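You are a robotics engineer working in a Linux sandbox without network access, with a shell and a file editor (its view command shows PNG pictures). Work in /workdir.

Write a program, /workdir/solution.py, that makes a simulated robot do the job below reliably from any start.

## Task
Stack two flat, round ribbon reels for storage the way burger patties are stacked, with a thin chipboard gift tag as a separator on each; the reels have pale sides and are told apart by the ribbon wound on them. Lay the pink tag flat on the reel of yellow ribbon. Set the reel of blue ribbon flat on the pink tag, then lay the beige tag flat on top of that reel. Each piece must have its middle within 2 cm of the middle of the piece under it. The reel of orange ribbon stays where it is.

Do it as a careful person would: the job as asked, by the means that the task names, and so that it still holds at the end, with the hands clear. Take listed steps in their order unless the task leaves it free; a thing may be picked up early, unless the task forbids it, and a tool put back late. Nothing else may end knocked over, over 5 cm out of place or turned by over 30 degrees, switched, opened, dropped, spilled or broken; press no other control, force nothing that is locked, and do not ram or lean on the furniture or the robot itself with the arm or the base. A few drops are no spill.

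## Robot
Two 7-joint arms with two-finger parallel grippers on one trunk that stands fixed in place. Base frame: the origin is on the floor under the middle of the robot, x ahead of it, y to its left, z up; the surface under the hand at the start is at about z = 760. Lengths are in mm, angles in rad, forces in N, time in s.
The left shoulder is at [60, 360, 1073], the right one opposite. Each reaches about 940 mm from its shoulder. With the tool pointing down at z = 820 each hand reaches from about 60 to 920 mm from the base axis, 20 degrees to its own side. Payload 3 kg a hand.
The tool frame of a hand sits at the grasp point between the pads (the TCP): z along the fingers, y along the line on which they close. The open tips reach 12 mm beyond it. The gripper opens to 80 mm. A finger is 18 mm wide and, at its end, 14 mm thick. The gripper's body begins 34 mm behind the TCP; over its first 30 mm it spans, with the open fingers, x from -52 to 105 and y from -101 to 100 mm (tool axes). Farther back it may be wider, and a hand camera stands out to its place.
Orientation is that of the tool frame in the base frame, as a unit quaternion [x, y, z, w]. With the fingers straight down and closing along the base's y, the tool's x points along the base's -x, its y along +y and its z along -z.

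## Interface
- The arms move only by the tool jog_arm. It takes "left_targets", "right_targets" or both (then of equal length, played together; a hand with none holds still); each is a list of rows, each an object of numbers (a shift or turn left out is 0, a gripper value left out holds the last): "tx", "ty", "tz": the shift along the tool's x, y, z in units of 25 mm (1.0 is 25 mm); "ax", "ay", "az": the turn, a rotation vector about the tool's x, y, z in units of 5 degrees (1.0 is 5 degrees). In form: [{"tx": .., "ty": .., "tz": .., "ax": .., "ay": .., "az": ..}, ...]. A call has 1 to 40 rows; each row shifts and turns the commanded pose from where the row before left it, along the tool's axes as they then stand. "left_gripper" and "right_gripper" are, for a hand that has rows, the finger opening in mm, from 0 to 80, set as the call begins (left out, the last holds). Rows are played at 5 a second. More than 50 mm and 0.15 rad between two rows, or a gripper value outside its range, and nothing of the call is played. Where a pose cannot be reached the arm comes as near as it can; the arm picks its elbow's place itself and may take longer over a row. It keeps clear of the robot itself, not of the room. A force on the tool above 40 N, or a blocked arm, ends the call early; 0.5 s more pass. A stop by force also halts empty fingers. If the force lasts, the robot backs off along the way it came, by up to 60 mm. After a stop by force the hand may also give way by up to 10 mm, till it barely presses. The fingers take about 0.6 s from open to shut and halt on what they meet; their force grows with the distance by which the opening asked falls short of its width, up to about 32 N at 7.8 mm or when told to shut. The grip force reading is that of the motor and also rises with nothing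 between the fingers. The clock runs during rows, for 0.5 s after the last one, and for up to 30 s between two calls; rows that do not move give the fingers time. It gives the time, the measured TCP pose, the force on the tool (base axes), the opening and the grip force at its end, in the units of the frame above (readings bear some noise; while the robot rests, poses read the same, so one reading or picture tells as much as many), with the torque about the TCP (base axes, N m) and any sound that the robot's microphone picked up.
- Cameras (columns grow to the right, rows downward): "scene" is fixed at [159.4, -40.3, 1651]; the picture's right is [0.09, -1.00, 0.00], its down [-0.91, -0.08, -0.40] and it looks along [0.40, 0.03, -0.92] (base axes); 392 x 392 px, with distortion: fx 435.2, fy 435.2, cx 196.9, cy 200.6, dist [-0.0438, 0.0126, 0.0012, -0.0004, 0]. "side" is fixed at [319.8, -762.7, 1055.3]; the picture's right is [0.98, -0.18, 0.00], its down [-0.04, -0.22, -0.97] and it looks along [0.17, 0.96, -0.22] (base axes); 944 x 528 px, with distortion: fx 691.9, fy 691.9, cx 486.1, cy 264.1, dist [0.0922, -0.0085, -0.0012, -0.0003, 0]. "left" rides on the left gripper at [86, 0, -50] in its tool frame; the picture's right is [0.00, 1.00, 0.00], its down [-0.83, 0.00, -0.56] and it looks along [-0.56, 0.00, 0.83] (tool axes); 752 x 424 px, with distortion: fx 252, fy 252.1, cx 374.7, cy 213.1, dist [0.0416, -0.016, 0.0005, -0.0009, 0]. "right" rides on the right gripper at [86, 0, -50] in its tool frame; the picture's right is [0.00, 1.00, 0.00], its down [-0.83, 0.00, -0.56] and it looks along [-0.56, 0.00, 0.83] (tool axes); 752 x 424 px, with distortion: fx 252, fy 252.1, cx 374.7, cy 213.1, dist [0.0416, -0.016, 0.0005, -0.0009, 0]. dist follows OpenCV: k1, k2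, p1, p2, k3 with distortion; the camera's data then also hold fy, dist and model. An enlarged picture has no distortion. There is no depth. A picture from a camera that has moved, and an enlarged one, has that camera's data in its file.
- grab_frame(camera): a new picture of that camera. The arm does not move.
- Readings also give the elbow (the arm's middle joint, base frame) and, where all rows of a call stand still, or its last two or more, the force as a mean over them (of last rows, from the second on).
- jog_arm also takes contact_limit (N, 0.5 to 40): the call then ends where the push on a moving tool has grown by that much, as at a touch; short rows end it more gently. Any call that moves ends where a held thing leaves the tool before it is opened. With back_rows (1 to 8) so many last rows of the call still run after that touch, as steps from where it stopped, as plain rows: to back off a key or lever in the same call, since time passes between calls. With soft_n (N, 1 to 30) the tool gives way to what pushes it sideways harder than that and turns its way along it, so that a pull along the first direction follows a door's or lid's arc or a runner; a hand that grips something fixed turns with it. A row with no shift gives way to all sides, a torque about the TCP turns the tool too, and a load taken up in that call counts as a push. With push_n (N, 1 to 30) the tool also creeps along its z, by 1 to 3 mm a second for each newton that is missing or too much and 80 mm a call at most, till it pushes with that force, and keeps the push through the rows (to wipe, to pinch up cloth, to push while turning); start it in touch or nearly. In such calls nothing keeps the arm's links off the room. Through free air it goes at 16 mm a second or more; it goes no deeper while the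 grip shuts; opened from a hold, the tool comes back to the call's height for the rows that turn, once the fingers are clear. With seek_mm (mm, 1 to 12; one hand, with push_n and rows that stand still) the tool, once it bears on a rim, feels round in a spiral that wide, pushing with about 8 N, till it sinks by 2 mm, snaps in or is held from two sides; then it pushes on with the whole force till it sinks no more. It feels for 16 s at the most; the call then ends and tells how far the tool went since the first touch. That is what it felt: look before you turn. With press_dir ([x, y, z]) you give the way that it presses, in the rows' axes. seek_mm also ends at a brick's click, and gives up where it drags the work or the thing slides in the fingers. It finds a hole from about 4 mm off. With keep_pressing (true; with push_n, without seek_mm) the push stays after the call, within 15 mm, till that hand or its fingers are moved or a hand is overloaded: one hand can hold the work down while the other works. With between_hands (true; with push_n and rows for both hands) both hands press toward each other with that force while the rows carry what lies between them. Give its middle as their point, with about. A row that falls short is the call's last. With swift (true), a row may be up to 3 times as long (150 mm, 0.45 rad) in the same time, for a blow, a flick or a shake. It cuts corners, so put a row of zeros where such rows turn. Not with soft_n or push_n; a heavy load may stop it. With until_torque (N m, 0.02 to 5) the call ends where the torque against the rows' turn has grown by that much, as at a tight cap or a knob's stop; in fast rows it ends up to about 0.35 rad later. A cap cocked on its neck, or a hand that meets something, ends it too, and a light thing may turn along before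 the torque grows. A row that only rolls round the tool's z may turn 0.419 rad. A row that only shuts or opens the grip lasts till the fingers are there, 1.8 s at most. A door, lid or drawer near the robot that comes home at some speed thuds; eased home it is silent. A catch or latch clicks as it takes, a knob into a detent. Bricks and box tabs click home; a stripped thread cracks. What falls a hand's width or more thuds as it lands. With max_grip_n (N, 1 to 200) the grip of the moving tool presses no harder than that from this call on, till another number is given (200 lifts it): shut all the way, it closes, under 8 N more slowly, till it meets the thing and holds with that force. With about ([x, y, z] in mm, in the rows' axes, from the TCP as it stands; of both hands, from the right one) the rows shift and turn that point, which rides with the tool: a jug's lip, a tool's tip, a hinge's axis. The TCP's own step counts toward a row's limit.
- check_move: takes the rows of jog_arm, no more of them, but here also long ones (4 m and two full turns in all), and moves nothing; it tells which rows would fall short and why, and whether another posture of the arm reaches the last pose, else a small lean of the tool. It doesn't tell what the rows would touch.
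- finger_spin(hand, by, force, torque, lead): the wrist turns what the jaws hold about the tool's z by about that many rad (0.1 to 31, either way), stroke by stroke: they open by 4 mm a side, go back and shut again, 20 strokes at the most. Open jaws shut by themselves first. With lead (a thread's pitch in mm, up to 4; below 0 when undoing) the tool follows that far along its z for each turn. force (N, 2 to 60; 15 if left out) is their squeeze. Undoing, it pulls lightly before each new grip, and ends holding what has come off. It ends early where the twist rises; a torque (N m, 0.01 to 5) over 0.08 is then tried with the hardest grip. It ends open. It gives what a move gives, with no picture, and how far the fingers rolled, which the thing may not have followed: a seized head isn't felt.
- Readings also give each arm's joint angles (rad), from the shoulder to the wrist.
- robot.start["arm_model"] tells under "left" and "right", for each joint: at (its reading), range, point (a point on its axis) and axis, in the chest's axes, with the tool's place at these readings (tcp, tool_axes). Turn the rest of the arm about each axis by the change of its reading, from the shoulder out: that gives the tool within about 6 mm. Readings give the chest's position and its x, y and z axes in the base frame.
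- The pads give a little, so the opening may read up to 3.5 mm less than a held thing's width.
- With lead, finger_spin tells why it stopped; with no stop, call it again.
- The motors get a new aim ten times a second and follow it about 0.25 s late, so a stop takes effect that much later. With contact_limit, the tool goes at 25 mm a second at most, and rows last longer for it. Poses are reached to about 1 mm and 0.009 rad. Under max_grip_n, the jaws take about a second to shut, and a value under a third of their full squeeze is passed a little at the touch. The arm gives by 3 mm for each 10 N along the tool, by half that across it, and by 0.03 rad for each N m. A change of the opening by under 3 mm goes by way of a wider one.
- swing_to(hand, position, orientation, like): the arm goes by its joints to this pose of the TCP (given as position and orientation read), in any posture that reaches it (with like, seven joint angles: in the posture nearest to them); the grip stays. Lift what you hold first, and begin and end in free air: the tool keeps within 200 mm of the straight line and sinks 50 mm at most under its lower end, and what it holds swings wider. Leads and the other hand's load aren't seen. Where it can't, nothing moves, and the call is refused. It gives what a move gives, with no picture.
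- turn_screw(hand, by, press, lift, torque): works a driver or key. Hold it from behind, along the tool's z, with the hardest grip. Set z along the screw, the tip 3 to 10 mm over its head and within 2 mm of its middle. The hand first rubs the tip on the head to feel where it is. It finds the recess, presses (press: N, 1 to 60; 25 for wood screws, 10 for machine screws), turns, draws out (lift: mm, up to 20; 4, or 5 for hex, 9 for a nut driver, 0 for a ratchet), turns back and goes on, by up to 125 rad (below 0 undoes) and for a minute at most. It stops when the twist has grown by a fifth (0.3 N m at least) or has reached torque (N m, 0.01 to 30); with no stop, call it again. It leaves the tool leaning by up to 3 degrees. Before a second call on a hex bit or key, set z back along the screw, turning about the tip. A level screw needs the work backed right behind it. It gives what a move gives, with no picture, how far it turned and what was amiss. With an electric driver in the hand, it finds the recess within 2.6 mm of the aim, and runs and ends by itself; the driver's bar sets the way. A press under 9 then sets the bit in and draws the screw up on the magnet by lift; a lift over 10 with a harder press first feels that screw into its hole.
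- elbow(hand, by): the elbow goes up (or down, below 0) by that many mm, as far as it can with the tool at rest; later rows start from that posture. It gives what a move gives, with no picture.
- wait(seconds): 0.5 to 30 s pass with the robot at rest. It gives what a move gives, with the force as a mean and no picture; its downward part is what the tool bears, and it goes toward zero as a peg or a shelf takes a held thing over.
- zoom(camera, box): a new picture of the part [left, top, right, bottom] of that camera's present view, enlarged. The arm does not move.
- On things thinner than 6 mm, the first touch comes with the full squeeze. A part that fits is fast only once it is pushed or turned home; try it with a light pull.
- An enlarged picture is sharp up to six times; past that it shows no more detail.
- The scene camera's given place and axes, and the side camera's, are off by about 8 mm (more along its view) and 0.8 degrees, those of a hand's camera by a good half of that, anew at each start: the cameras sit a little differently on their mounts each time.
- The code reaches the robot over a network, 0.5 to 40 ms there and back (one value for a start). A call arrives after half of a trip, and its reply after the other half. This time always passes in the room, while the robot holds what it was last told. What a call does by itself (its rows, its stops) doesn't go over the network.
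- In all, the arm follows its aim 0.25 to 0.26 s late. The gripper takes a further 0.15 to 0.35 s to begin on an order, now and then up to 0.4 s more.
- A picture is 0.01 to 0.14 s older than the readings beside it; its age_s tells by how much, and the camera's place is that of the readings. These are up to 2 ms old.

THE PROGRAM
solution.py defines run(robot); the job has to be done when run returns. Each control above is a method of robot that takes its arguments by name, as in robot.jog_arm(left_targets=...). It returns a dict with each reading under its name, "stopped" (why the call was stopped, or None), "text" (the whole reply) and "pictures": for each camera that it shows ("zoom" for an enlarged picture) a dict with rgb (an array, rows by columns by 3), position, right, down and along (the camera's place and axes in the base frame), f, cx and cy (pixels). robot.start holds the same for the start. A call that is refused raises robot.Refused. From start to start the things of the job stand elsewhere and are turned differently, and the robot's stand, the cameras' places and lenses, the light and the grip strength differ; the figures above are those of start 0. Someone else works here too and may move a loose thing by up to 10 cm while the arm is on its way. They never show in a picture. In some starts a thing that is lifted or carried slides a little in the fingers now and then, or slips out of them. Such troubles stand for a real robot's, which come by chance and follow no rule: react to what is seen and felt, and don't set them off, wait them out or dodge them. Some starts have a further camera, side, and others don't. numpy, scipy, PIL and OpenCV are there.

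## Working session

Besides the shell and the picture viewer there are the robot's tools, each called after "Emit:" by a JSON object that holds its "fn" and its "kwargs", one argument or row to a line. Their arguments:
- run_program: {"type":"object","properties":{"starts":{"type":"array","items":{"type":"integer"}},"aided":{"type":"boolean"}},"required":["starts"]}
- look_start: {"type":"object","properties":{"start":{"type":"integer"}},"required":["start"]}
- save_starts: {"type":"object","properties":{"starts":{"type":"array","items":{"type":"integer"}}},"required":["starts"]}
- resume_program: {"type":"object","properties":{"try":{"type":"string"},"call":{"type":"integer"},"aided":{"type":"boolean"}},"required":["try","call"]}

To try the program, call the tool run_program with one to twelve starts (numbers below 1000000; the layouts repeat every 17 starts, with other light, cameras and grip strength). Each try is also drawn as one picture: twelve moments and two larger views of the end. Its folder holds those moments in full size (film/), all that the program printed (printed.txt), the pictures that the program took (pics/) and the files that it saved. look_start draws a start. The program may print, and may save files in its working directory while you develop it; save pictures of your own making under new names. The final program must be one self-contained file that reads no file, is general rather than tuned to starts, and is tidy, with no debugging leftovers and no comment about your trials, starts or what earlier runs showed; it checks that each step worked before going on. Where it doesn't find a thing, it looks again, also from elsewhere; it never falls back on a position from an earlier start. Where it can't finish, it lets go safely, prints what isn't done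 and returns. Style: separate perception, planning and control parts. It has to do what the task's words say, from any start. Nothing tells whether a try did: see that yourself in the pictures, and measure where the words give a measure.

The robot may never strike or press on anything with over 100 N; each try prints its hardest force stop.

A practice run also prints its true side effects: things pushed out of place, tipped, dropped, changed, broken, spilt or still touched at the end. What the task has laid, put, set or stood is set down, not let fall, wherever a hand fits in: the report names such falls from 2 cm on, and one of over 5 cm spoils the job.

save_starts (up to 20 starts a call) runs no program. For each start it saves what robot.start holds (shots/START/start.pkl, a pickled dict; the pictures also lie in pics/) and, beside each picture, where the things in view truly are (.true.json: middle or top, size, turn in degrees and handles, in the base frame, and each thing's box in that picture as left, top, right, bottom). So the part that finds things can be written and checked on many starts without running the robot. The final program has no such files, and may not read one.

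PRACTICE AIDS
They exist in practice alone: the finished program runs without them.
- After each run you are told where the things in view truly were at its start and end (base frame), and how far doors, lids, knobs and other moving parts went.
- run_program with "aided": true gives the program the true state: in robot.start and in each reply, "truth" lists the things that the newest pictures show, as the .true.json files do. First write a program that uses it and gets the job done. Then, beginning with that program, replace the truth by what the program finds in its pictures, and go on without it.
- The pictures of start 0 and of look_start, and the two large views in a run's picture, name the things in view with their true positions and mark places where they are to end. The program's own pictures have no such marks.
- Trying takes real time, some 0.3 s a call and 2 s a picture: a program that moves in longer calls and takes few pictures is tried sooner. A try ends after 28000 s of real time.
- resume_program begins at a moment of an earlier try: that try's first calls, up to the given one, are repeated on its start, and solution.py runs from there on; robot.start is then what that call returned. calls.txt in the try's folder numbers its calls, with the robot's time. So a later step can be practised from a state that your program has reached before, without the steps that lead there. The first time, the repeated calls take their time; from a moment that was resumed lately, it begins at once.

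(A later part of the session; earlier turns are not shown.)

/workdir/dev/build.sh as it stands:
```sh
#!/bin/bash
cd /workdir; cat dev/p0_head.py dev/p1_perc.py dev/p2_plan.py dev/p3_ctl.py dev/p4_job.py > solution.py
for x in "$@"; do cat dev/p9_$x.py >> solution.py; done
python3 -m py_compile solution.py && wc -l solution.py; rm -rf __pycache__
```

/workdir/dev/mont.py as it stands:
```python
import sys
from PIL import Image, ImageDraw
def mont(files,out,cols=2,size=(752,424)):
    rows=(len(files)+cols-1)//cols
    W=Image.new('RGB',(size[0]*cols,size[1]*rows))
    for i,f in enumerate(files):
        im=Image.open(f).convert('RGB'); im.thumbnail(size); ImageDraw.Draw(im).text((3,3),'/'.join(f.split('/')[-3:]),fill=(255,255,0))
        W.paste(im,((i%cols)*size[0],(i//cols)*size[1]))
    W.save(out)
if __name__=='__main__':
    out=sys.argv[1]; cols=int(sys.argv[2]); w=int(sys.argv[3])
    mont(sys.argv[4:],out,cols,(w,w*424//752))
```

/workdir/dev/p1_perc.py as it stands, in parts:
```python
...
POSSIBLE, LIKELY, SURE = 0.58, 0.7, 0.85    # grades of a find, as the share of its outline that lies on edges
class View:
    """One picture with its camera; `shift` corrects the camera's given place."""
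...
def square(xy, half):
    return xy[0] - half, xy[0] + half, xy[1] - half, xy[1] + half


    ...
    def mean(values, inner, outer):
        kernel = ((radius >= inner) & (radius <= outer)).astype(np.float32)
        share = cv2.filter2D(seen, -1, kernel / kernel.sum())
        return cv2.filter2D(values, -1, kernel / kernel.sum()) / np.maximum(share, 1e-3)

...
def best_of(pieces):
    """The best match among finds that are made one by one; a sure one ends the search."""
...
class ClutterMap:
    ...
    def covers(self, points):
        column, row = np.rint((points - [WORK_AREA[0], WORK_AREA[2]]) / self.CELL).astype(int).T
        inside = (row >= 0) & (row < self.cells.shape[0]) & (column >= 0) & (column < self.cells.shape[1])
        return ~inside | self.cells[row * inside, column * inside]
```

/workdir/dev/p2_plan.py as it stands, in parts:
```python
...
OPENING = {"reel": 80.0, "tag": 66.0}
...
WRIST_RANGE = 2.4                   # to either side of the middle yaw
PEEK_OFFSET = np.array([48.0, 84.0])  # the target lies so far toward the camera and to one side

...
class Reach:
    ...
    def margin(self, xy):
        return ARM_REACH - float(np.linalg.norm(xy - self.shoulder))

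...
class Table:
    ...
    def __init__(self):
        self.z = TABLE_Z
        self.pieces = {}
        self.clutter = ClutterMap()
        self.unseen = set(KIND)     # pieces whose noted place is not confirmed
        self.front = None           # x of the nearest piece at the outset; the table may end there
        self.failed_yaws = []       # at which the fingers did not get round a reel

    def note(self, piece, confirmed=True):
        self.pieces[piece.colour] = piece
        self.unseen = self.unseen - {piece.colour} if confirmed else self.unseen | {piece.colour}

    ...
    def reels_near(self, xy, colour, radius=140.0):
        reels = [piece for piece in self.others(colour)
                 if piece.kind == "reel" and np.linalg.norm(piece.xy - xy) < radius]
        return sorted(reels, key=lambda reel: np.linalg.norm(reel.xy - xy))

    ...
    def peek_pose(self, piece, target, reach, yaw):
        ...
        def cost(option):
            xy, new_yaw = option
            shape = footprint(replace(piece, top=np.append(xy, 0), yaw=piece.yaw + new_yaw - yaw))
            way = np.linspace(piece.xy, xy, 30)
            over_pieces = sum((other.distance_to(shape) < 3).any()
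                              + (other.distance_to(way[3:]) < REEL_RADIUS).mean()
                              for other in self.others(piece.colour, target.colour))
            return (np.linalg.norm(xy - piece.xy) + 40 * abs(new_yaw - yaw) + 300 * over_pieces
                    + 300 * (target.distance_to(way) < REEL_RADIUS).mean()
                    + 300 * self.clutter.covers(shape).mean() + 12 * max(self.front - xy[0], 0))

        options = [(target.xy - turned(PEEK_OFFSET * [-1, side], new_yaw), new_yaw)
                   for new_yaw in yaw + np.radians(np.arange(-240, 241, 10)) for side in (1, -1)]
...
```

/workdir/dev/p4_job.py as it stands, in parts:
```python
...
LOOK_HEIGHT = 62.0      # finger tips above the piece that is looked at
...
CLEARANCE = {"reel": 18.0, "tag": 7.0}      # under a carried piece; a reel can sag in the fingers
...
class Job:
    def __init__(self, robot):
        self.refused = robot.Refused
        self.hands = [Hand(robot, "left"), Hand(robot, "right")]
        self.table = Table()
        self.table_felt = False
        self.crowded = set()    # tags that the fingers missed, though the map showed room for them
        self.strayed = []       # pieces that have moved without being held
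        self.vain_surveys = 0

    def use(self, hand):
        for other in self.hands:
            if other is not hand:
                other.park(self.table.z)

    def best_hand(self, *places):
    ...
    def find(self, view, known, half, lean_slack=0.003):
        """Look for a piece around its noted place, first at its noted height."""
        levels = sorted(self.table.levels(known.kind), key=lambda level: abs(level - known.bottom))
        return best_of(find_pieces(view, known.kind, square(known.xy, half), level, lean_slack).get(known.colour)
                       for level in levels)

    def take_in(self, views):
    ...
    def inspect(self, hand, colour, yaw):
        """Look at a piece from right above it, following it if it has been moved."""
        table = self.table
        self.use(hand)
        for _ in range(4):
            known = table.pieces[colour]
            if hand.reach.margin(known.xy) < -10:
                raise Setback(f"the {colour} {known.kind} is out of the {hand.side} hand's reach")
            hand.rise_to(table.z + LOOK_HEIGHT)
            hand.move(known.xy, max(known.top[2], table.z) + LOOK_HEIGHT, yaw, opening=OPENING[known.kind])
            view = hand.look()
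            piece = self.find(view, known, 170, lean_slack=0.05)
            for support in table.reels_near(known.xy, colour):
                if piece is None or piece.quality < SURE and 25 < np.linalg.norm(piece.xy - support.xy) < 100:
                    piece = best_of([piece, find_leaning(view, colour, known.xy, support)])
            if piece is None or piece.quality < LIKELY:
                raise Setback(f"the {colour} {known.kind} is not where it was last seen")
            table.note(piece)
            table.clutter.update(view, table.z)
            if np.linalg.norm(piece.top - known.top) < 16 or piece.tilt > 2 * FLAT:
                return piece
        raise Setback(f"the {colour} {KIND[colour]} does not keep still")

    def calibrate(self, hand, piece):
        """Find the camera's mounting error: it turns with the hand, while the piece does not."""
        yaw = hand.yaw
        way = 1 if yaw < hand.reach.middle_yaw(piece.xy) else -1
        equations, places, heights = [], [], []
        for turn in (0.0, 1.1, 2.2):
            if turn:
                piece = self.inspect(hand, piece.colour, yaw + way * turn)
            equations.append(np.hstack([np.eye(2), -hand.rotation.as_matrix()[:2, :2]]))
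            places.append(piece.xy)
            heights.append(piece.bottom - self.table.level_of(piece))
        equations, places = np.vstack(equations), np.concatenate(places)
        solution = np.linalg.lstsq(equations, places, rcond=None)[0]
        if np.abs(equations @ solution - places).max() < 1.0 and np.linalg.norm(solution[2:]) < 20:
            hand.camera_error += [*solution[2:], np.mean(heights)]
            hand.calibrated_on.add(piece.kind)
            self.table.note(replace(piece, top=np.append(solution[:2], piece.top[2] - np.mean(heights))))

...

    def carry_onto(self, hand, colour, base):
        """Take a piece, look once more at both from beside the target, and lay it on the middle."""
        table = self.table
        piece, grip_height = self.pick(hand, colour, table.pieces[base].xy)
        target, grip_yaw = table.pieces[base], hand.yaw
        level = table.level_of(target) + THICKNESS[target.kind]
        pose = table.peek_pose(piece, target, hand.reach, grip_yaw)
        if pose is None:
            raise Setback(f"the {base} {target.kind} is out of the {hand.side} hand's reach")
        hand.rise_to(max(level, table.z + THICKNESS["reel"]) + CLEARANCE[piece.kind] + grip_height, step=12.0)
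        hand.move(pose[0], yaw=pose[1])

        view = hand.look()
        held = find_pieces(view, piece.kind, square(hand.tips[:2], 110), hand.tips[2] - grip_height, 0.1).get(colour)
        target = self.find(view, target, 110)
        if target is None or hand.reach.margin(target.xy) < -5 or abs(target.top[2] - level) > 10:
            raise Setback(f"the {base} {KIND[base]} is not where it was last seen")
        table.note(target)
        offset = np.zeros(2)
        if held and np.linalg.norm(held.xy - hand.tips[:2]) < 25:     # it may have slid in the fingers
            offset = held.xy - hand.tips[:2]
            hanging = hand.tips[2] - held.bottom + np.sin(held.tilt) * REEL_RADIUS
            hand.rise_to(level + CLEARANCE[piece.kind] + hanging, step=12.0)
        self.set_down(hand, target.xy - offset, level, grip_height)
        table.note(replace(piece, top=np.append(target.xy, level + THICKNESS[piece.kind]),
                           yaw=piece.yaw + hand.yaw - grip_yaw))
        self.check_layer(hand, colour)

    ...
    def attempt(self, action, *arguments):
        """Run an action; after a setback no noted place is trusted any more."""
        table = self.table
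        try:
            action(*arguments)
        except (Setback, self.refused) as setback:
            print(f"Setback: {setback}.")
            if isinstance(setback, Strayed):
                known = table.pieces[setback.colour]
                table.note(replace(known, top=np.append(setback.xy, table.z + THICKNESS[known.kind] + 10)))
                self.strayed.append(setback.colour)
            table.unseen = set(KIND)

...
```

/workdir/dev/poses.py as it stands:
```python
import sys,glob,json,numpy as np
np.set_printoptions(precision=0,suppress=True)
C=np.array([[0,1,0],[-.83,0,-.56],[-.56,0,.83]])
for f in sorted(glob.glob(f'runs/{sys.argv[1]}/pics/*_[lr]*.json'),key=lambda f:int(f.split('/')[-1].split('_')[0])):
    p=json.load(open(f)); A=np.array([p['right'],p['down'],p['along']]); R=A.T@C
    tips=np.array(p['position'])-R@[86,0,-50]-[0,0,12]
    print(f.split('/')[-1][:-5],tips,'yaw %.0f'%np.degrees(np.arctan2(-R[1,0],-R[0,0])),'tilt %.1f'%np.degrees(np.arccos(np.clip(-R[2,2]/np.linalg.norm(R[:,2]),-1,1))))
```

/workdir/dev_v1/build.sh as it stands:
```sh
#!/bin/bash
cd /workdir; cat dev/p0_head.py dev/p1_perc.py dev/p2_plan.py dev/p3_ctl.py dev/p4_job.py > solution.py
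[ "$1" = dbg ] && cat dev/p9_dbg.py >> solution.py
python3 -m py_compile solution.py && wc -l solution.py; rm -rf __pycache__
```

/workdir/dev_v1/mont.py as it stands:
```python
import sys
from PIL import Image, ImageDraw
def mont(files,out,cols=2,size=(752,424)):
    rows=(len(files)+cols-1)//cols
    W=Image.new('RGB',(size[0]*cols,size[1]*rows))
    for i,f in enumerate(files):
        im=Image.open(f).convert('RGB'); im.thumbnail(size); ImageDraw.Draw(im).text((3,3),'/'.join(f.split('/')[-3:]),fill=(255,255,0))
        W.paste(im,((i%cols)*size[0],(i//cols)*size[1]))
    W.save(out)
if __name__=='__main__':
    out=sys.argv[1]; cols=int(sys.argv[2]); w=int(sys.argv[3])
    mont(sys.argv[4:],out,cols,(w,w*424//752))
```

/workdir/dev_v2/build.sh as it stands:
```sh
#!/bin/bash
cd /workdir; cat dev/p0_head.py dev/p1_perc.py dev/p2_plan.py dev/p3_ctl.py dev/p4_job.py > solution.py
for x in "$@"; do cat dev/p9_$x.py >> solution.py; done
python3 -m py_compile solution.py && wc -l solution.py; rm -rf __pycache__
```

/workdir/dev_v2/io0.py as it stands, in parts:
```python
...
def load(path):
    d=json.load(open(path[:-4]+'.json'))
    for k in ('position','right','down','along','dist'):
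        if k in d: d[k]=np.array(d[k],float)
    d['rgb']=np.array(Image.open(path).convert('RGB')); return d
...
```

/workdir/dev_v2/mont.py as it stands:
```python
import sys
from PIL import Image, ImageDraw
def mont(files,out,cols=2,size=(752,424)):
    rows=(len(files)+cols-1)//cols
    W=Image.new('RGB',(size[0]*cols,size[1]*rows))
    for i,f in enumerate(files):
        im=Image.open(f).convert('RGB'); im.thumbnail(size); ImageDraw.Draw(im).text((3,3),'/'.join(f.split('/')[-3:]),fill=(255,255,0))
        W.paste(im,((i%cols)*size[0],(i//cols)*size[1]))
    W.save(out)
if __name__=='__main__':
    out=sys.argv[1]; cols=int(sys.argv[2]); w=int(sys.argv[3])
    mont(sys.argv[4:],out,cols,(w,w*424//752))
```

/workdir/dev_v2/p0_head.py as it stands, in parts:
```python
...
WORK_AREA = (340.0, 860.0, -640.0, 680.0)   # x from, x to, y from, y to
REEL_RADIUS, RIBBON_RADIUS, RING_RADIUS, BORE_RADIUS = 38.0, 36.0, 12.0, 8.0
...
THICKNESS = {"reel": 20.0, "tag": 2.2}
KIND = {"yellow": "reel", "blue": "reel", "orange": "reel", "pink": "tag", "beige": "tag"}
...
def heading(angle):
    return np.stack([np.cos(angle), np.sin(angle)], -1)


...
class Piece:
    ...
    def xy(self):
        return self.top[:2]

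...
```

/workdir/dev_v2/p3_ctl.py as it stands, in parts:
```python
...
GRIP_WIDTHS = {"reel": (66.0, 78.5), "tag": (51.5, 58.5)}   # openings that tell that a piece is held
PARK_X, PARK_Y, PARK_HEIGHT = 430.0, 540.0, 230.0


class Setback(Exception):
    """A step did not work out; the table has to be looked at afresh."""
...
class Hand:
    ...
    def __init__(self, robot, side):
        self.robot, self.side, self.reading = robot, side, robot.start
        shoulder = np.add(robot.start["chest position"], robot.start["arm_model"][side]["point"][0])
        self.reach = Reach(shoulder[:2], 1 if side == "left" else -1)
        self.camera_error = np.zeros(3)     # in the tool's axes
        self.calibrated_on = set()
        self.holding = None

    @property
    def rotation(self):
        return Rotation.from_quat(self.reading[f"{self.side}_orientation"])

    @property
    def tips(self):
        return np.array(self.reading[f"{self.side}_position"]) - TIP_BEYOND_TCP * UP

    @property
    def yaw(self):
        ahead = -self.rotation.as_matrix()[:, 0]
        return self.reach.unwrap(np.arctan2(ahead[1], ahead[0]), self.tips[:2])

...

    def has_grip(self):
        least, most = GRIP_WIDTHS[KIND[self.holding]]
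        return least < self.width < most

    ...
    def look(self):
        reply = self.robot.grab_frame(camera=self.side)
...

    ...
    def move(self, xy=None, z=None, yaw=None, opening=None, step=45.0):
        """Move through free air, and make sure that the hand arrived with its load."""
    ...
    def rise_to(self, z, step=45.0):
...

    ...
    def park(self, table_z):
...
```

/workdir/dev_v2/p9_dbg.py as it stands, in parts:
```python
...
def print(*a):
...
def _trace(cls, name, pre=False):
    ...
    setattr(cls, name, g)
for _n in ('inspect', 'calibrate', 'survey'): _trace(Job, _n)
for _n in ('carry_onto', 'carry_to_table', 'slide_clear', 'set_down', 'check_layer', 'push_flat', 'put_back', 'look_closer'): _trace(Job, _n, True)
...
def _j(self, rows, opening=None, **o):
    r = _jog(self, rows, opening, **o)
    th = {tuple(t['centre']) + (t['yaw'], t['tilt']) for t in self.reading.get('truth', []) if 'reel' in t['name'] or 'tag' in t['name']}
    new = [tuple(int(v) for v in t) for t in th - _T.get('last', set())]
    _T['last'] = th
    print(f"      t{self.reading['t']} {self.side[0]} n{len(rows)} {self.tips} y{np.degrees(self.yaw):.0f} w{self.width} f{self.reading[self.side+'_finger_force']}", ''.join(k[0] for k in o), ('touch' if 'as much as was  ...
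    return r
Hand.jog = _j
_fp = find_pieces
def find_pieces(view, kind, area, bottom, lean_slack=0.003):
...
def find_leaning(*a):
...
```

Emit:
{"fn": "resume_program", "kwargs": {
  "try": "010_start100",
  "call": 97
}}

```text
start 100: the program ran to its end; ended at 245 s after 15 calls; force stops 0; side effects: none; picture: runs/013_start100/film.png
truly, at the start (base frame, mm): chipboard gift tag middle [548.0, 126.0, 761.0], turned -90.0 degrees; ribbon reel middle [485.0, -179.0, 769.0], turned 14.0 degrees; ribbon reel middle [590.0, -307.0, 769.0], turned -135.0 degrees; chipboard gift tag middle [459.0, 308.0, 761.0], turned -90.0 degrees; pencil tin lid middle [825.0, 365.0, 763.0], turned -86.0 degrees; lemon pencil middle [838.0, 114.0, 769.0], turned -119.0 degrees; yellow pencil middle [845.0, 109.0, 769.0], turned -119.0 degrees; orange pencil middle [852.0, 105.0, 769.0], turned -119.0 degrees; scarlet pencil middle [859.0, 101.0, 769.0], turned -119.0 degrees; cherry pencil middle [867.0, 97.0, 769.0], turned -119.0 degrees; ribbon reel middle [615.0, -420.0, 769.0], turned -90.0 degrees; magenta pencil middle [874.0, 93.0, 769.0], turned -119.0 degrees; crimson pencil middle [881.0, 90.0, 769.0], turned -119.0 degrees; violet pencil middle [888.0, 84.0, 769.0], turned -119.0 degrees; indigo pencil middle [895.0, 81.0, 769.0], turned -119.0 degrees; cobalt pencil middle [904.0, 79.0, 769.0], turned -119.0 degrees
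truly, at the end (base frame, mm): chipboard gift tag middle [486.0, -180.0, 781.0], turned -1.0 degrees; ribbon reel middle [485.0, -179.0, 769.0], turned 14.0 degrees; ribbon reel middle [487.0, -180.0, 792.0], turned -154.0 degrees; chipboard gift tag middle [496.0, -67.0, 761.0], turned 159.0 degrees; ribbon reel middle [615.0, -420.0, 769.0], turned -90.0 degrees; water brush middle [812.0, -178.0, 769.0], turned -89.0 degrees; brush cap middle [750.0, -407.0, 768.0], turned 10.0 degrees; mixing saucer middle [775.0, -540.0, 768.0], turned -90.0 degrees; sponge middle [760.0, -670.0, 776.0]
 (1 is at the shoulder); short by 31.0 mm and 0.0 rad)', "left joints allow a turn about the tool's z of: [1.571, -4.014]"]
go 222.1 [539.6, 99.1, 829.8] [2.351, -1.424, -1.712, 2.112, -1.511, 1.377, -2.15] [337.8, 525.0, 1106.8] 55.3 None ["left joints allow a turn about the tool's z of: [1.396, -4.189]"]
go 224.5 [500.6, -95.6, 823.1] [2.861, -1.723, -1.557, 1.775, -1.707, 1.62, -1.963] [382.6, 367.6, 1026.6] 55.3 None ['left hand out of reach, approached as far as the arm can: row 9 (row 9: joint 1, 2 at its end (1 is at the shoulder); short by 13.0 mm and 0.0 rad)', "left joints allow a turn about the tool's z of: [1.571, -4.014]"]
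go 225.7 [508.4, -50.3, 847.7] [2.73, -1.574, -1.607, 1.888, -1.585, 1.538, -1.974] [381.0, 411.2, 1070.2] 50.1 stopped in row 4 (left hand): the held thing left the tool; the commanded pose is now the measured one ["left joints allow a turn about the tool's z of: [1.571, -4.014]"]
swing 231.0 [560.0, 249.8, 1000.2] [0.225, -0.017, -0.009, 2.286, -0.003, 0.874, 0.222] [134.4, 343.5, 1392.4] 0.0 None []
go 234.1 [458.6, 307.7, 830.1] [0.086, 0.115, 0.042, 2.716, -0.024, 0.311, 0.15] [177.4, 345.8, 1377.5] 0.0 None ["left joints allow a turn about the tool's z of: [4.538, -2.094]"]
go 235.7 [469.9, 250.1, 829.9] [0.173, 0.161, 0.082, 2.644, -0.047, 0.339, 0.298] [189.5, 329.3, 1372.3] 0.0 None ["left joints allow a turn about the tool's z of: [4.712, -1.92]"]
go 237.2 [470.3, 199.8, 829.7] [0.251, 0.192, 0.11, 2.594, -0.066, 0.36, 0.422] [194.9, 316.4, 1366.2] 0.0 None ["left joints allow a turn about the tool's z of: [4.712, -1.745]"]
go 238.7 [470.1, 149.9, 829.6] [0.328, 0.234, 0.133, 2.525, -0.087, 0.387, 0.538] [197.5, 300.3, 1362.1] 0.0 None ["left joints allow a turn about the tool's z of: [4.887, -2.269]"]
go 240.2 [469.7, 99.9, 830.8] [0.401, 0.279, 0.15, 2.443, -0.105, 0.426, 0.642] [208.9, 280.5, 1353.9] 0.0 None ["left joints allow a turn about the tool's z of: [4.887, -2.269]"]
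go 241.8 [469.8, 1.2, 830.8] [0.541, 0.401, 0.168, 2.236, -0.138, 0.517, 0.817] [221.2, 246.0, 1331.4] 0.0 None ["left joints allow a turn about the tool's z of: [5.061, -2.094]"]
go 243.3 [470.7, -100.5, 829.9] [0.672, 0.562, 0.175, 1.955, -0.159, 0.641, 0.948] [238.0, 199.8, 1295.3] 0.0 None ["left joints allow a turn about the tool's z of: [5.061, -1.745]"]
go 244.8 [470.0, -179.1, 831.3] [0.766, 0.709, 0.175, 1.684, -0.168, 0.764, 1.021] [243.8, 160.5, 1258.5] 0.0 None ["left joints allow a turn about the tool's z of: [5.061, -1.571]"]
```

```bash
cd /workdir && cut -c1-600 runs/013_start100/printed.txt | head -8; dev/build.sh
```

```text
['stopped', 'text', 't', 'left_position', 'left_orientation', 'left_contact_force', 'left_torque', 'left_width', 'left_finger_force', 'left_joint angles', 'left_elbow', 'left hand out of reach, approached as far as the arm can', 'right_position', 'right_orientation', 'right_contact_force', 'right_torque', 'right_width', 'right_finger_force', 'right_joint angles', 'right_elbow', "left joints allow a turn about the tool's z of", 'chest position', 'chest axes', 'pictures', 'arm_model']
elbow 217.5 [492.9, -96.9, 821.6] [2.855, -1.702, -1.58, 1.798, -1.695, 1.595, -1.944] [384.3, 368.9, 1029.0] 55.3 None ['left hand out of reach, approached as far as the arm can: row 1']
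go 218.2 [492.8, -96.8, 821.7] [2.855, -1.721, -1.566, 1.798, -1.71, 1.613, -1.946] [384.5, 368.4, 1027.4] 55.3 None ['left hand out of reach, approached as far as the arm can: row 1 (row 1: joint 1, 2 at its end (1 is at the shoulder); short by 20.0 mm and 0.0 rad)', "left joints allow a turn about the tool's z of: [1.571, -4.014]"]
go 218.9 [492.8, -96.9, 821.7] [2.857, -1.721, -1.566, 1.798, -1.71, 1.611, -1.946] [384.5, 368.4, 1027.4] 55.3 None ['left hand out of reach, approached as far as the arm can: row 1 (row 1: joint 1, 2 at its end (1 is at the shoulder); short by 31.0 mm and 0.0 rad)', "left joints allow a turn about the tool's z of: [1.571, -4.014]"]
go 222.1 [539.6, 99.1, 829.8] [2.351, -1.424, -1.712, 2.112, -1.511, 1.377, -2.15] [337.8, 525.0, 1106.8] 55.3 None ["left joints allow a turn about the tool's z of: [1.396, -4.189]"]
go 224.5 [500.6, -95.6, 823.1] [2.861, -1.723, -1.557, 1.775, -1.707, 1.62, -1.963] [382.6, 367.6, 1026.6] 55.3 None ['left hand out of reach, approached as far as the arm can: row 9 (row 9: joint 1, 2 at its end (1 is at the shoulder); short by 13.0 mm and 0.0 rad)', "left joints allow a turn about the tool's z of: [1.571, -4.014]"]
go 225.7 [508.4, -50.3, 847.7] [2.73, -1.574, -1.607, 1.888, -1.585, 1.538, -1.974] [381.0, 411.2, 1070.2] 50.1 stopped in row 4 (left hand): the held thing left the tool; the commanded pose is now the measured one ["left joints allow a turn about the tool's z of: [1.571, -4.014]"]
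swing 231.0 [560.0, 249.8, 1000.2] [0.225, -0.017, -0.009, 2.286, -0.003, 0.874, 0.222] [134.4, 343.5, 1392.4] 0.0 None []
1243 solution.py
```

```bash
cd /workdir && python3 dev/poses.py 010_start109 | head -24; echo; python3 dev/poses.py 010_start103 | head -34
```

```text
000_left [ 596.  269. 1048.] yaw -0 tilt 0.3
000_right [ 567. -258.  975.] yaw -0 tilt 0.3
002_right [ 470. -251.  991.] yaw -0 tilt 0.3
004_left [469. 249. 989.] yaw -0 tilt 0.3
008_left [613.  85. 827.] yaw -90 tilt 0.3
011_left [613.  87. 830.] yaw -27 tilt 0.3
014_left [607.  84. 831.] yaw 36 tilt 0.0
017_left [612.  80. 825.] yaw -90 tilt 0.2
019_left [612.  80. 785.] yaw -90 tilt 0.4
023_left [612.  80. 823.] yaw -90 tilt 0.4
026_left [591. 162. 825.] yaw -90 tilt 0.2
028_left [592. 162. 786.] yaw -83 tilt 0.4
036_left [596.  42. 787.] yaw 177 tilt 0.2
048_left [470. 249. 990.] yaw -0 tilt 0.5
050_right [ 471. -250.  990.] yaw -0 tilt 0.3
054_left [594. 159. 822.] yaw -3 tilt 0.5
056_left [592. 163. 787.] yaw -4 tilt 0.1
066_left [592. 162. 833.] yaw -65 tilt 0.3
069_left [470. 249. 990.] yaw -0 tilt 0.4
071_right [ 471. -250.  991.] yaw -0 tilt 0.3
075_left [593. 162. 823.] yaw -4 tilt 0.5
077_left [594. 162. 787.] yaw -4 tilt 0.3
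084_left [643.  51. 786.] yaw 26 tilt 0.7
093_left [640. -45. 845.] yaw 26 tilt 0.5

000_left [489. 282. 945.] yaw -0 tilt 0.2
000_right [ 580. -144. 1043.] yaw -0 tilt 0.2
002_right [ 469. -252.  991.] yaw -0 tilt 0.2
004_left [469. 249. 990.] yaw -0 tilt 0.2
008_left [596. 133. 824.] yaw -90 tilt 0.2
011_left [606. 138. 827.] yaw -27 tilt 0.2
013_left [597. 137. 826.] yaw 36 tilt 0.1
016_left [601. 130. 825.] yaw -90 tilt 0.3
018_left [602. 129. 786.] yaw -90 tilt 0.3
026_left [597. 106. 787.] yaw 10 tilt 0.5
033_left [569.  42. 834.] yaw -77 tilt 0.3
045_left [656.  55. 834.] yaw -72 tilt 0.1
057_left [603. 112. 835.] yaw -69 tilt 0.6
059_left [572. 101. 834.] yaw -69 tilt 0.2
070_left [650.  97. 835.] yaw -69 tilt 0.3
072_left [654.  85. 824.] yaw -69 tilt 0.3
076_left [469. 248. 991.] yaw -0 tilt 0.2
078_right [ 470. -250.  990.] yaw -0 tilt 0.2
082_left [654.  87. 824.] yaw -112 tilt 0.5
084_left [653.  85. 786.] yaw -112 tilt 0.2
091_left [640.  73. 787.] yaw -23 tilt 0.2
100_left [561.  19. 844.] yaw -23 tilt 0.3
102_left [487.  50. 844.] yaw -23 tilt 0.3
106_right [ 561. -175.  835.] yaw 29 tilt 0.3
108_right [ 562. -173.  834.] yaw 92 tilt 0.1
111_right [ 561. -170.  834.] yaw 156 tilt 0.5
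113_right [ 560. -171.  842.] yaw 30 tilt 0.5
115_right [ 559. -174.  787.] yaw 29 tilt 0.3
122_right [576. -77. 804.] yaw -20 tilt 0.5
130_right [564.  18. 864.] yaw -20 tilt 0.3
132_right [487.  46. 866.] yaw -21 tilt 0.2
136_left [666. 497. 822.] yaw -90 tilt 0.2
138_left [667. 497. 786.] yaw -90 tilt 0.1
148_left [652. 384. 835.] yaw -43 tilt 0.4
```

```bash
cd /workdir && python3 dev/mont.py m1.png 3 600 runs/010_start109/pics/{019,023,028,036,084}_left.png runs/010_start103/pics/{018,026,033,045,057,059,070}_left.png
```

```text
(no output)
```

View /workdir/m1.png

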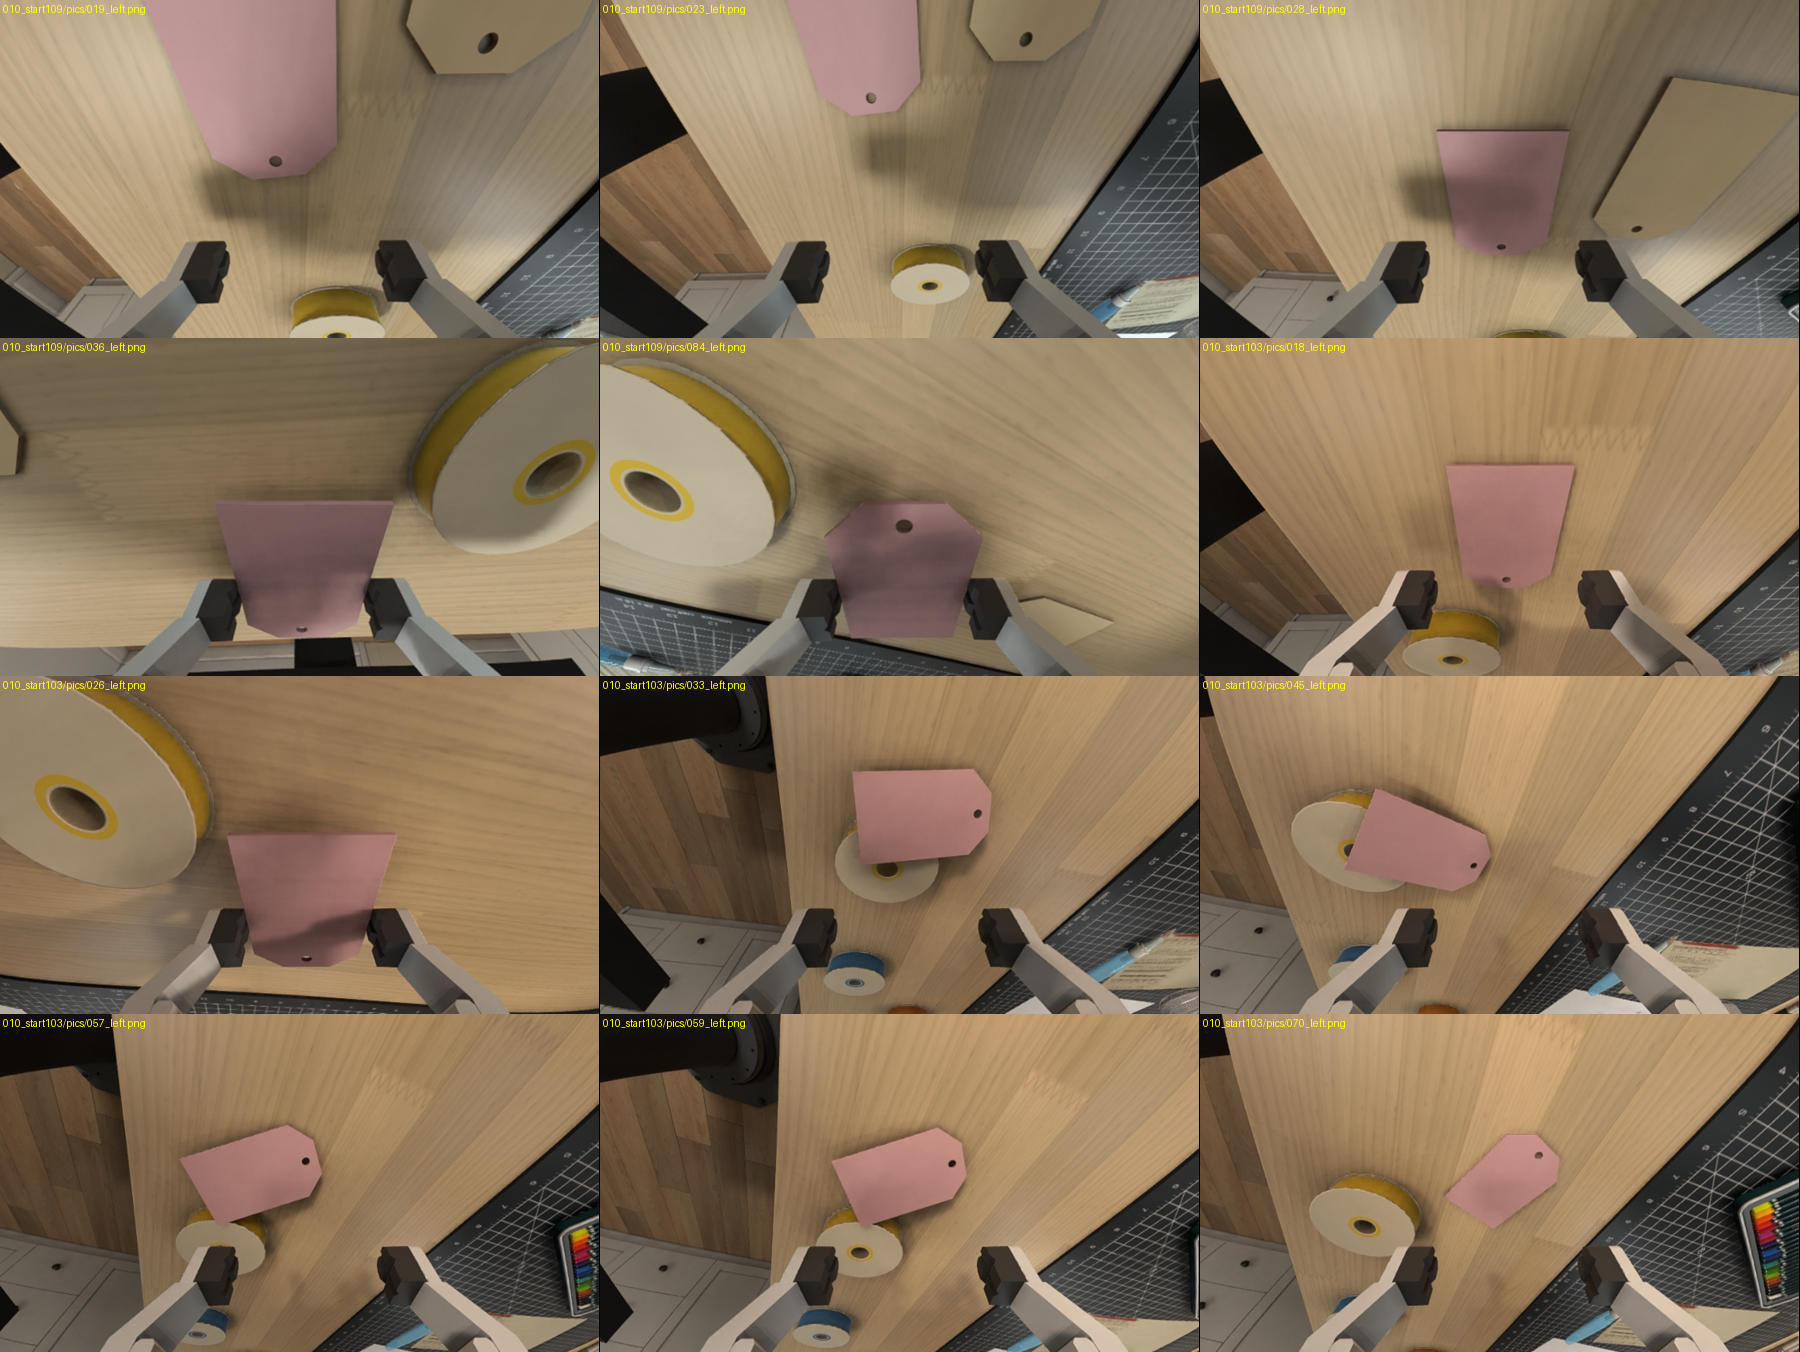

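```bash
cd /workdir && cat > dev/ed.py <<'EOF'
def sub(path, old, new):
    path='/workdir/dev/'+path
    s = open(path).read()
    assert s.count(old) == 1, (path, old, s.count(old))
    open(path, 'w').write(s.replace(old, new))
EOF
python3 - <<'EOF'
import sys; sys.path.insert(0,'/workdir/dev')
from ed import sub
# peek
sub('p2_plan.py','PEEK_OFFSET = np.array([48.0, 84.0])','PEEK_OFFSET = np.array([36.0, 84.0])')
sub('p2_plan.py','''        self.failed_yaws = []       # at which the fingers did not get round a reel
''','''        self.failed_yaws = []       # at which the fingers did not get round a reel
        self.failed_peeks = []      # places from which a target was not seen
''')
sub('p2_plan.py','''                    + 300 * self.clutter.covers(shape).mean() + 12 * max(self.front - xy[0], 0))
''','''                    + 300 * self.clutter.covers(shape).mean() + 12 * max(self.front - xy[0], 0)
                    + 300 * sum(np.linalg.norm(xy - failed) < 40 for failed in self.failed_peeks))
''')
sub('p4_job.py','''        """Look for a piece around its noted place, first at its noted height."""
        levels = sorted(self.table.levels(known.kind), key=lambda level: abs(level - known.bottom))
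        return best_of(find_pieces(view, known.kind, square(known.xy, half), level, lean_slack).get(known.colour)
                       for level in levels)
''','''        """Look for a piece around its noted place: at its noted height, then below and above it."""
        return best_of(find_pieces(view, known.kind, square(known.xy, half), level, lean_slack).get(known.colour)
                       for level in known.bottom + np.array([0, -18, 18, -36, 36]))

    def find_flat_or_leaning(self, view, known):
        piece = self.find(view, known, 170, lean_slack=0.05)
        for support in self.table.reels_near(known.xy, known.colour):
            if piece is None or piece.quality < SURE and 25 < np.linalg.norm(piece.xy - support.xy) < 100:
                piece = best_of([piece, find_leaning(view, known.colour, known.xy, support)])
        return piece if piece and piece.quality > LIKELY else None
''')
sub('p4_job.py','''            hand.rise_to(table.z + LOOK_HEIGHT)
            hand.move(known.xy, max(known.top[2], table.z) + LOOK_HEIGHT, yaw, opening=OPENING[known.kind])
            view = hand.look()
            piece = self.find(view, known, 170, lean_slack=0.05)
            for support in table.reels_near(known.xy, colour):
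                if piece is None or piece.quality < SURE and 25 < np.linalg.norm(piece.xy - support.xy) < 100:
                    piece = best_of([piece, find_leaning(view, colour, known.xy, support)])
            if piece is None or piece.quality < LIKELY:
                raise Setback(f"the {colour} {known.kind} is not where it was last seen")
''','''            hand.rise_to(table.z + LOOK_HEIGHT)
            height = max(known.top[2], table.z) + LOOK_HEIGHT
            for aside, higher in ((0.0, 0.0), (25.0, 40.0)):    # after each setback, to another side
                hand.move(known.xy + aside * heading(2.4 * self.setbacks), height + higher, yaw, OPENING[known.kind])
                view = hand.look()
                piece = self.find_flat_or_leaning(view, known)
                if piece:
                    break
            else:
                raise Setback(f"the {colour} {known.kind} is not where it was last seen")
''')
sub('p4_job.py','''        self.vain_surveys = 0

    def use(self, hand):
        for other in self.hands:
            if other is not hand:
                other.park(self.table.z)
''','''        self.setbacks = self.vain_surveys = 0

    def use(self, hand):
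        for other in self.hands:
            if other is not hand:
                other.park(self.table.z)
        hand.straighten(self.table.z)
''')
sub('p4_job.py','np.linalg.norm(solution[2:]) < 20','np.linalg.norm(solution[2:]) < 30')
sub('p4_job.py','''            print(f"Setback: {setback}.")
''','''            print(f"Setback: {setback}.")
            self.setbacks += 1
''')
sub('p4_job.py','''    def carry_onto(self, hand, colour, base):
        """Take a piece, look once more at both from beside the target, and lay it on the middle."""
''','''    def peek(self, hand, known, level):
        """Find the target from beside it, or else from higher up; returns it and the view."""
        for higher in (0.0, 35.0):
            hand.rise_to(hand.tips[2] + higher, step=12.0)
            view = hand.look()
            target = self.find(view, known, 110)
            if target and hand.reach.margin(target.xy) > -5 and abs(target.top[2] - level) < 10:
                self.table.note(target)
                return target, view
        self.table.failed_peeks.append(hand.tips[:2])
        raise Setback(f"the {known.colour} {known.kind} is not where it was last seen")

    def carry_onto(self, hand, colour, base):
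        """Take a piece, look once more at both from beside the target, and lay it on the middle."""
''')
sub('p4_job.py','''        view = hand.look()
        held = find_pieces(view, piece.kind, square(hand.tips[:2], 110), hand.tips[2] - grip_height, 0.1).get(colour)
        target = self.find(view, target, 110)
        if target is None or hand.reach.margin(target.xy) < -5 or abs(target.top[2] - level) > 10:
            raise Setback(f"the {base} {KIND[base]} is not where it was last seen")
        table.note(target)
        offset = np.zeros(2)
        if held and np.linalg.norm(held.xy - hand.tips[:2]) < 25:     # it may have slid in the fingers
            offset = held.xy - hand.tips[:2]
            hanging = hand.tips[2] - held.bottom + np.sin(held.tilt) * REEL_RADIUS
            hand.rise_to(level + CLEARANCE[piece.kind] + hanging, step=12.0)
        self.set_down''','''        target, view = self.peek(hand, target, level)
        held = find_pieces(view, piece.kind, square(hand.tips[:2], 110), hand.tips[2] - grip_height, 0.1).get(colour)
        offset, hanging = np.zeros(2), grip_height
        if held and np.linalg.norm(held.xy - hand.tips[:2]) < 25:     # it may have slid in the fingers
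            offset = held.xy - hand.tips[:2]
            hanging = max(hanging, hand.tips[2] - held.bottom + np.sin(held.tilt) * REEL_RADIUS)
        height = level + CLEARANCE[piece.kind] + hanging
        if abs(height - hand.tips[2]) > 3:
            hand.move(z=height, step=12.0)
        self.set_down''')
sub('p3_ctl.py','''        self.camera_error = np.zeros(3)     # in the tool's axes
''','''        self.first_posture = self.joints
        self.camera_error = np.zeros(3)     # in the tool's axes
''')
sub('p3_ctl.py','''    def has_grip(self):''','''    @property
    def joints(self):
        return [float(angle) for angle in self.reading[f"{self.side}_joint angles"]]

    def has_grip(self):''')
open('/workdir/dev/p3_ctl.py','a').write('''
    def straighten(self, table_z):
        """Swing the arm back to its first posture if its elbow has rolled far out, where it loses reach."""
        if abs(self.joints[2] - self.first_posture[2]) > MAX_ARM_ROLL:
            self.park(table_z)
            self.reading = self.robot.swing_to(
                hand=self.side, position=self.reading[f"{self.side}_position"],
                orientation=self.reading[f"{self.side}_orientation"], like=self.first_posture)
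''')
sub('p3_ctl.py','''PARK_X, PARK_Y, PARK_HEIGHT = 430.0, 540.0, 230.0
''','''PARK_X, PARK_Y, PARK_HEIGHT = 430.0, 540.0, 230.0
MAX_ARM_ROLL = 1.2      # of the upper arm about its own length
''')
sub('p9_dbg.py',''' 'TRUE %s' % new if new else '')''',''' 'TRUE %s' % new if new else '')
    with open('joints.txt', 'a') as fh: fh.write(f"{self.reading['t']} {self.side[0]} {self.tips} {np.degrees(self.yaw):.0f} {self.joints} {self.reading[self.side+'_elbow']}\\n")''')
sub('p9_dbg.py',"for _n in ('inspect', 'calibrate', 'survey'): _trace(Job, _n)","for _n in ('inspect', 'calibrate', 'survey', 'peek'): _trace(Job, _n)")
EOF
dev/build.sh dbg
cat > dev/t10.py <<'EOF'
import sys; sys.path.insert(0,'dev')
exec(open('dev/t5.py').read().split("def work")[0])
def work(a):
    d,e=a; out={}
    for f in sorted(glob.glob(d+'/pics/00[24]_*.png')):
        pic=load(f); v=View(pic,e*pic['along'])
        for kind in THICKNESS:
            for c,p in find_pieces(v,kind,WORK_AREA,760.).items(): out[c]=max(out.get(c,0),p.quality)
    return d,e,{c:round(out.get(c,0),2) for c in KIND}
if __name__=='__main__':
    with Pool() as P:
        for r in P.map(work,[(d,e) for d in sorted(glob.glob('runs/010_*')) for e in (-22,0,22)]): print(*r)
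EOF
time python3 dev/t10.py
```

```text
1333 solution.py
runs/010_start100 -22 {'yellow': 1.0, 'blue': 1.0, 'orange': 1.0, 'pink': 1.0, 'beige': 0.97}
runs/010_start100 0 {'yellow': 1.0, 'blue': 1.0, 'orange': 1.0, 'pink': 1.0, 'beige': 0.97}
runs/010_start100 22 {'yellow': 1.0, 'blue': 1.0, 'orange': 1.0, 'pink': 1.0, 'beige': 0.97}
runs/010_start101 -22 {'yellow': 1.0, 'blue': 1.0, 'orange': 1.0, 'pink': 1.0, 'beige': 0.83}
runs/010_start101 0 {'yellow': 1.0, 'blue': 1.0, 'orange': 1.0, 'pink': 1.0, 'beige': 0.84}
runs/010_start101 22 {'yellow': 1.0, 'blue': 1.0, 'orange': 1.0, 'pink': 0.62, 'beige': 0.72}
runs/010_start102 -22 {'yellow': 1.0, 'blue': 1.0, 'orange': 1.0, 'pink': 0.97, 'beige': 1.0}
runs/010_start102 0 {'yellow': 1.0, 'blue': 1.0, 'orange': 1.0, 'pink': 0.97, 'beige': 1.0}
runs/010_start102 22 {'yellow': 1.0, 'blue': 1.0, 'orange': 1.0, 'pink': 0.89, 'beige': 1.0}
runs/010_start103 -22 {'yellow': 1.0, 'blue': 1.0, 'orange': 0.9, 'pink': 1.0, 'beige': 1.0}
runs/010_start103 0 {'yellow': 1.0, 'blue': 1.0, 'orange': 0.9, 'pink': 1.0, 'beige': 1.0}
runs/010_start103 22 {'yellow': 1.0, 'blue': 1.0, 'orange': 0.93, 'pink': 1.0, 'beige': 1.0}
runs/010_start104 -22 {'yellow': 0.98, 'blue': 1.0, 'orange': 1.0, 'pink': 0.96, 'beige': 0.96}
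runs/010_start104 0 {'yellow': 0.98, 'blue': 1.0, 'orange': 1.0, 'pink': 0.96, 'beige': 0.96}
runs/010_start104 22 {'yellow': 0.98, 'blue': 1.0, 'orange': 1.0, 'pink': 0.96, 'beige': 0.94}
runs/010_start105 -22 {'yellow': 1.0, 'blue': 1.0, 'orange': 0.93, 'pink': 0.83, 'beige': 1.0}
runs/010_start105 0 {'yellow': 1.0, 'blue': 1.0, 'orange': 0.94, 'pink': 0.83, 'beige': 1.0}
runs/010_start105 22 {'yellow': 1.0, 'blue': 1.0, 'orange': 0.94, 'pink': 0.78, 'beige': 1.0}
runs/010_start106 -22 {'yellow': 1.0, 'blue': 1.0, 'orange': 0.88, 'pink': 1.0, 'beige': 0.96}
runs/010_start106 0 {'yellow': 1.0, 'blue': 1.0, 'orange': 0.87, 'pink': 1.0, 'beige': 0.96}
runs/010_start106 22 {'yellow': 1.0, 'blue': 1.0, 'orange': 0.87, 'pink': 0.96, 'beige': 0.96}
runs/010_start107 -22 {'yellow': 1.0, 'blue': 0.96, 'orange': 0.96, 'pink': 0.96, 'beige': 1.0}
runs/010_start107 0 {'yellow': 1.0, 'blue': 0.94, 'orange': 0.98, 'pink': 0.96, 'beige': 1.0}
runs/010_start107 22 {'yellow': 1.0, 'blue': 0.94, 'orange': 0.97, 'pink': 0.96, 'beige': 1.0}
runs/010_start108 -22 {'yellow': 1.0, 'blue': 1.0, 'orange': 0.98, 'pink': 0.92, 'beige': 0.96}
runs/010_start108 0 {'yellow': 1.0, 'blue': 1.0, 'orange': 1.0, 'pink': 0.91, 'beige': 0.96}
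runs/010_start108 22 {'yellow': 1.0, 'blue': 1.0, 'orange': 1.0, 'pink': 0.88, 'beige': 0.96}
runs/010_start109 -22 {'yellow': 1.0, 'blue': 1.0, 'orange': 0.92, 'pink': 1.0, 'beige': 1.0}
runs/010_start109 0 {'yellow': 1.0, 'blue': 1.0, 'orange': 0.95, 'pink': 1.0, 'beige': 1.0}
runs/010_start109 22 {'yellow': 1.0, 'blue': 1.0, 'orange': 0.94, 'pink': 1.0, 'beige': 1.0}
runs/010_start110 -22 {'yellow': 1.0, 'blue': 1.0, 'orange': 1.0, 'pink': 0.96, 'beige': 0.83}
runs/010_start110 0 {'yellow': 1.0, 'blue': 1.0, 'orange': 1.0, 'pink': 0.96, 'beige': 0.83}
runs/010_start110 22 {'yellow': 1.0, 'blue': 1.0, 'orange': 1.0, 'pink': 0.96, 'beige': 0}
runs/010_start111 -22 {'yellow': 1.0, 'blue': 1.0, 'orange': 0.83, 'pink': 0.96, 'beige': 0.96}
runs/010_start111 0 {'yellow': 1.0, 'blue': 1.0, 'orange': 0.84, 'pink': 0.96, 'beige': 0.96}
runs/010_start111 22 {'yellow': 1.0, 'blue': 1.0, 'orange': 0.88, 'pink': 0.59, 'beige': 0.78}
real	2m55.450s
user	4m55.397s
sys	0m14.000s
```

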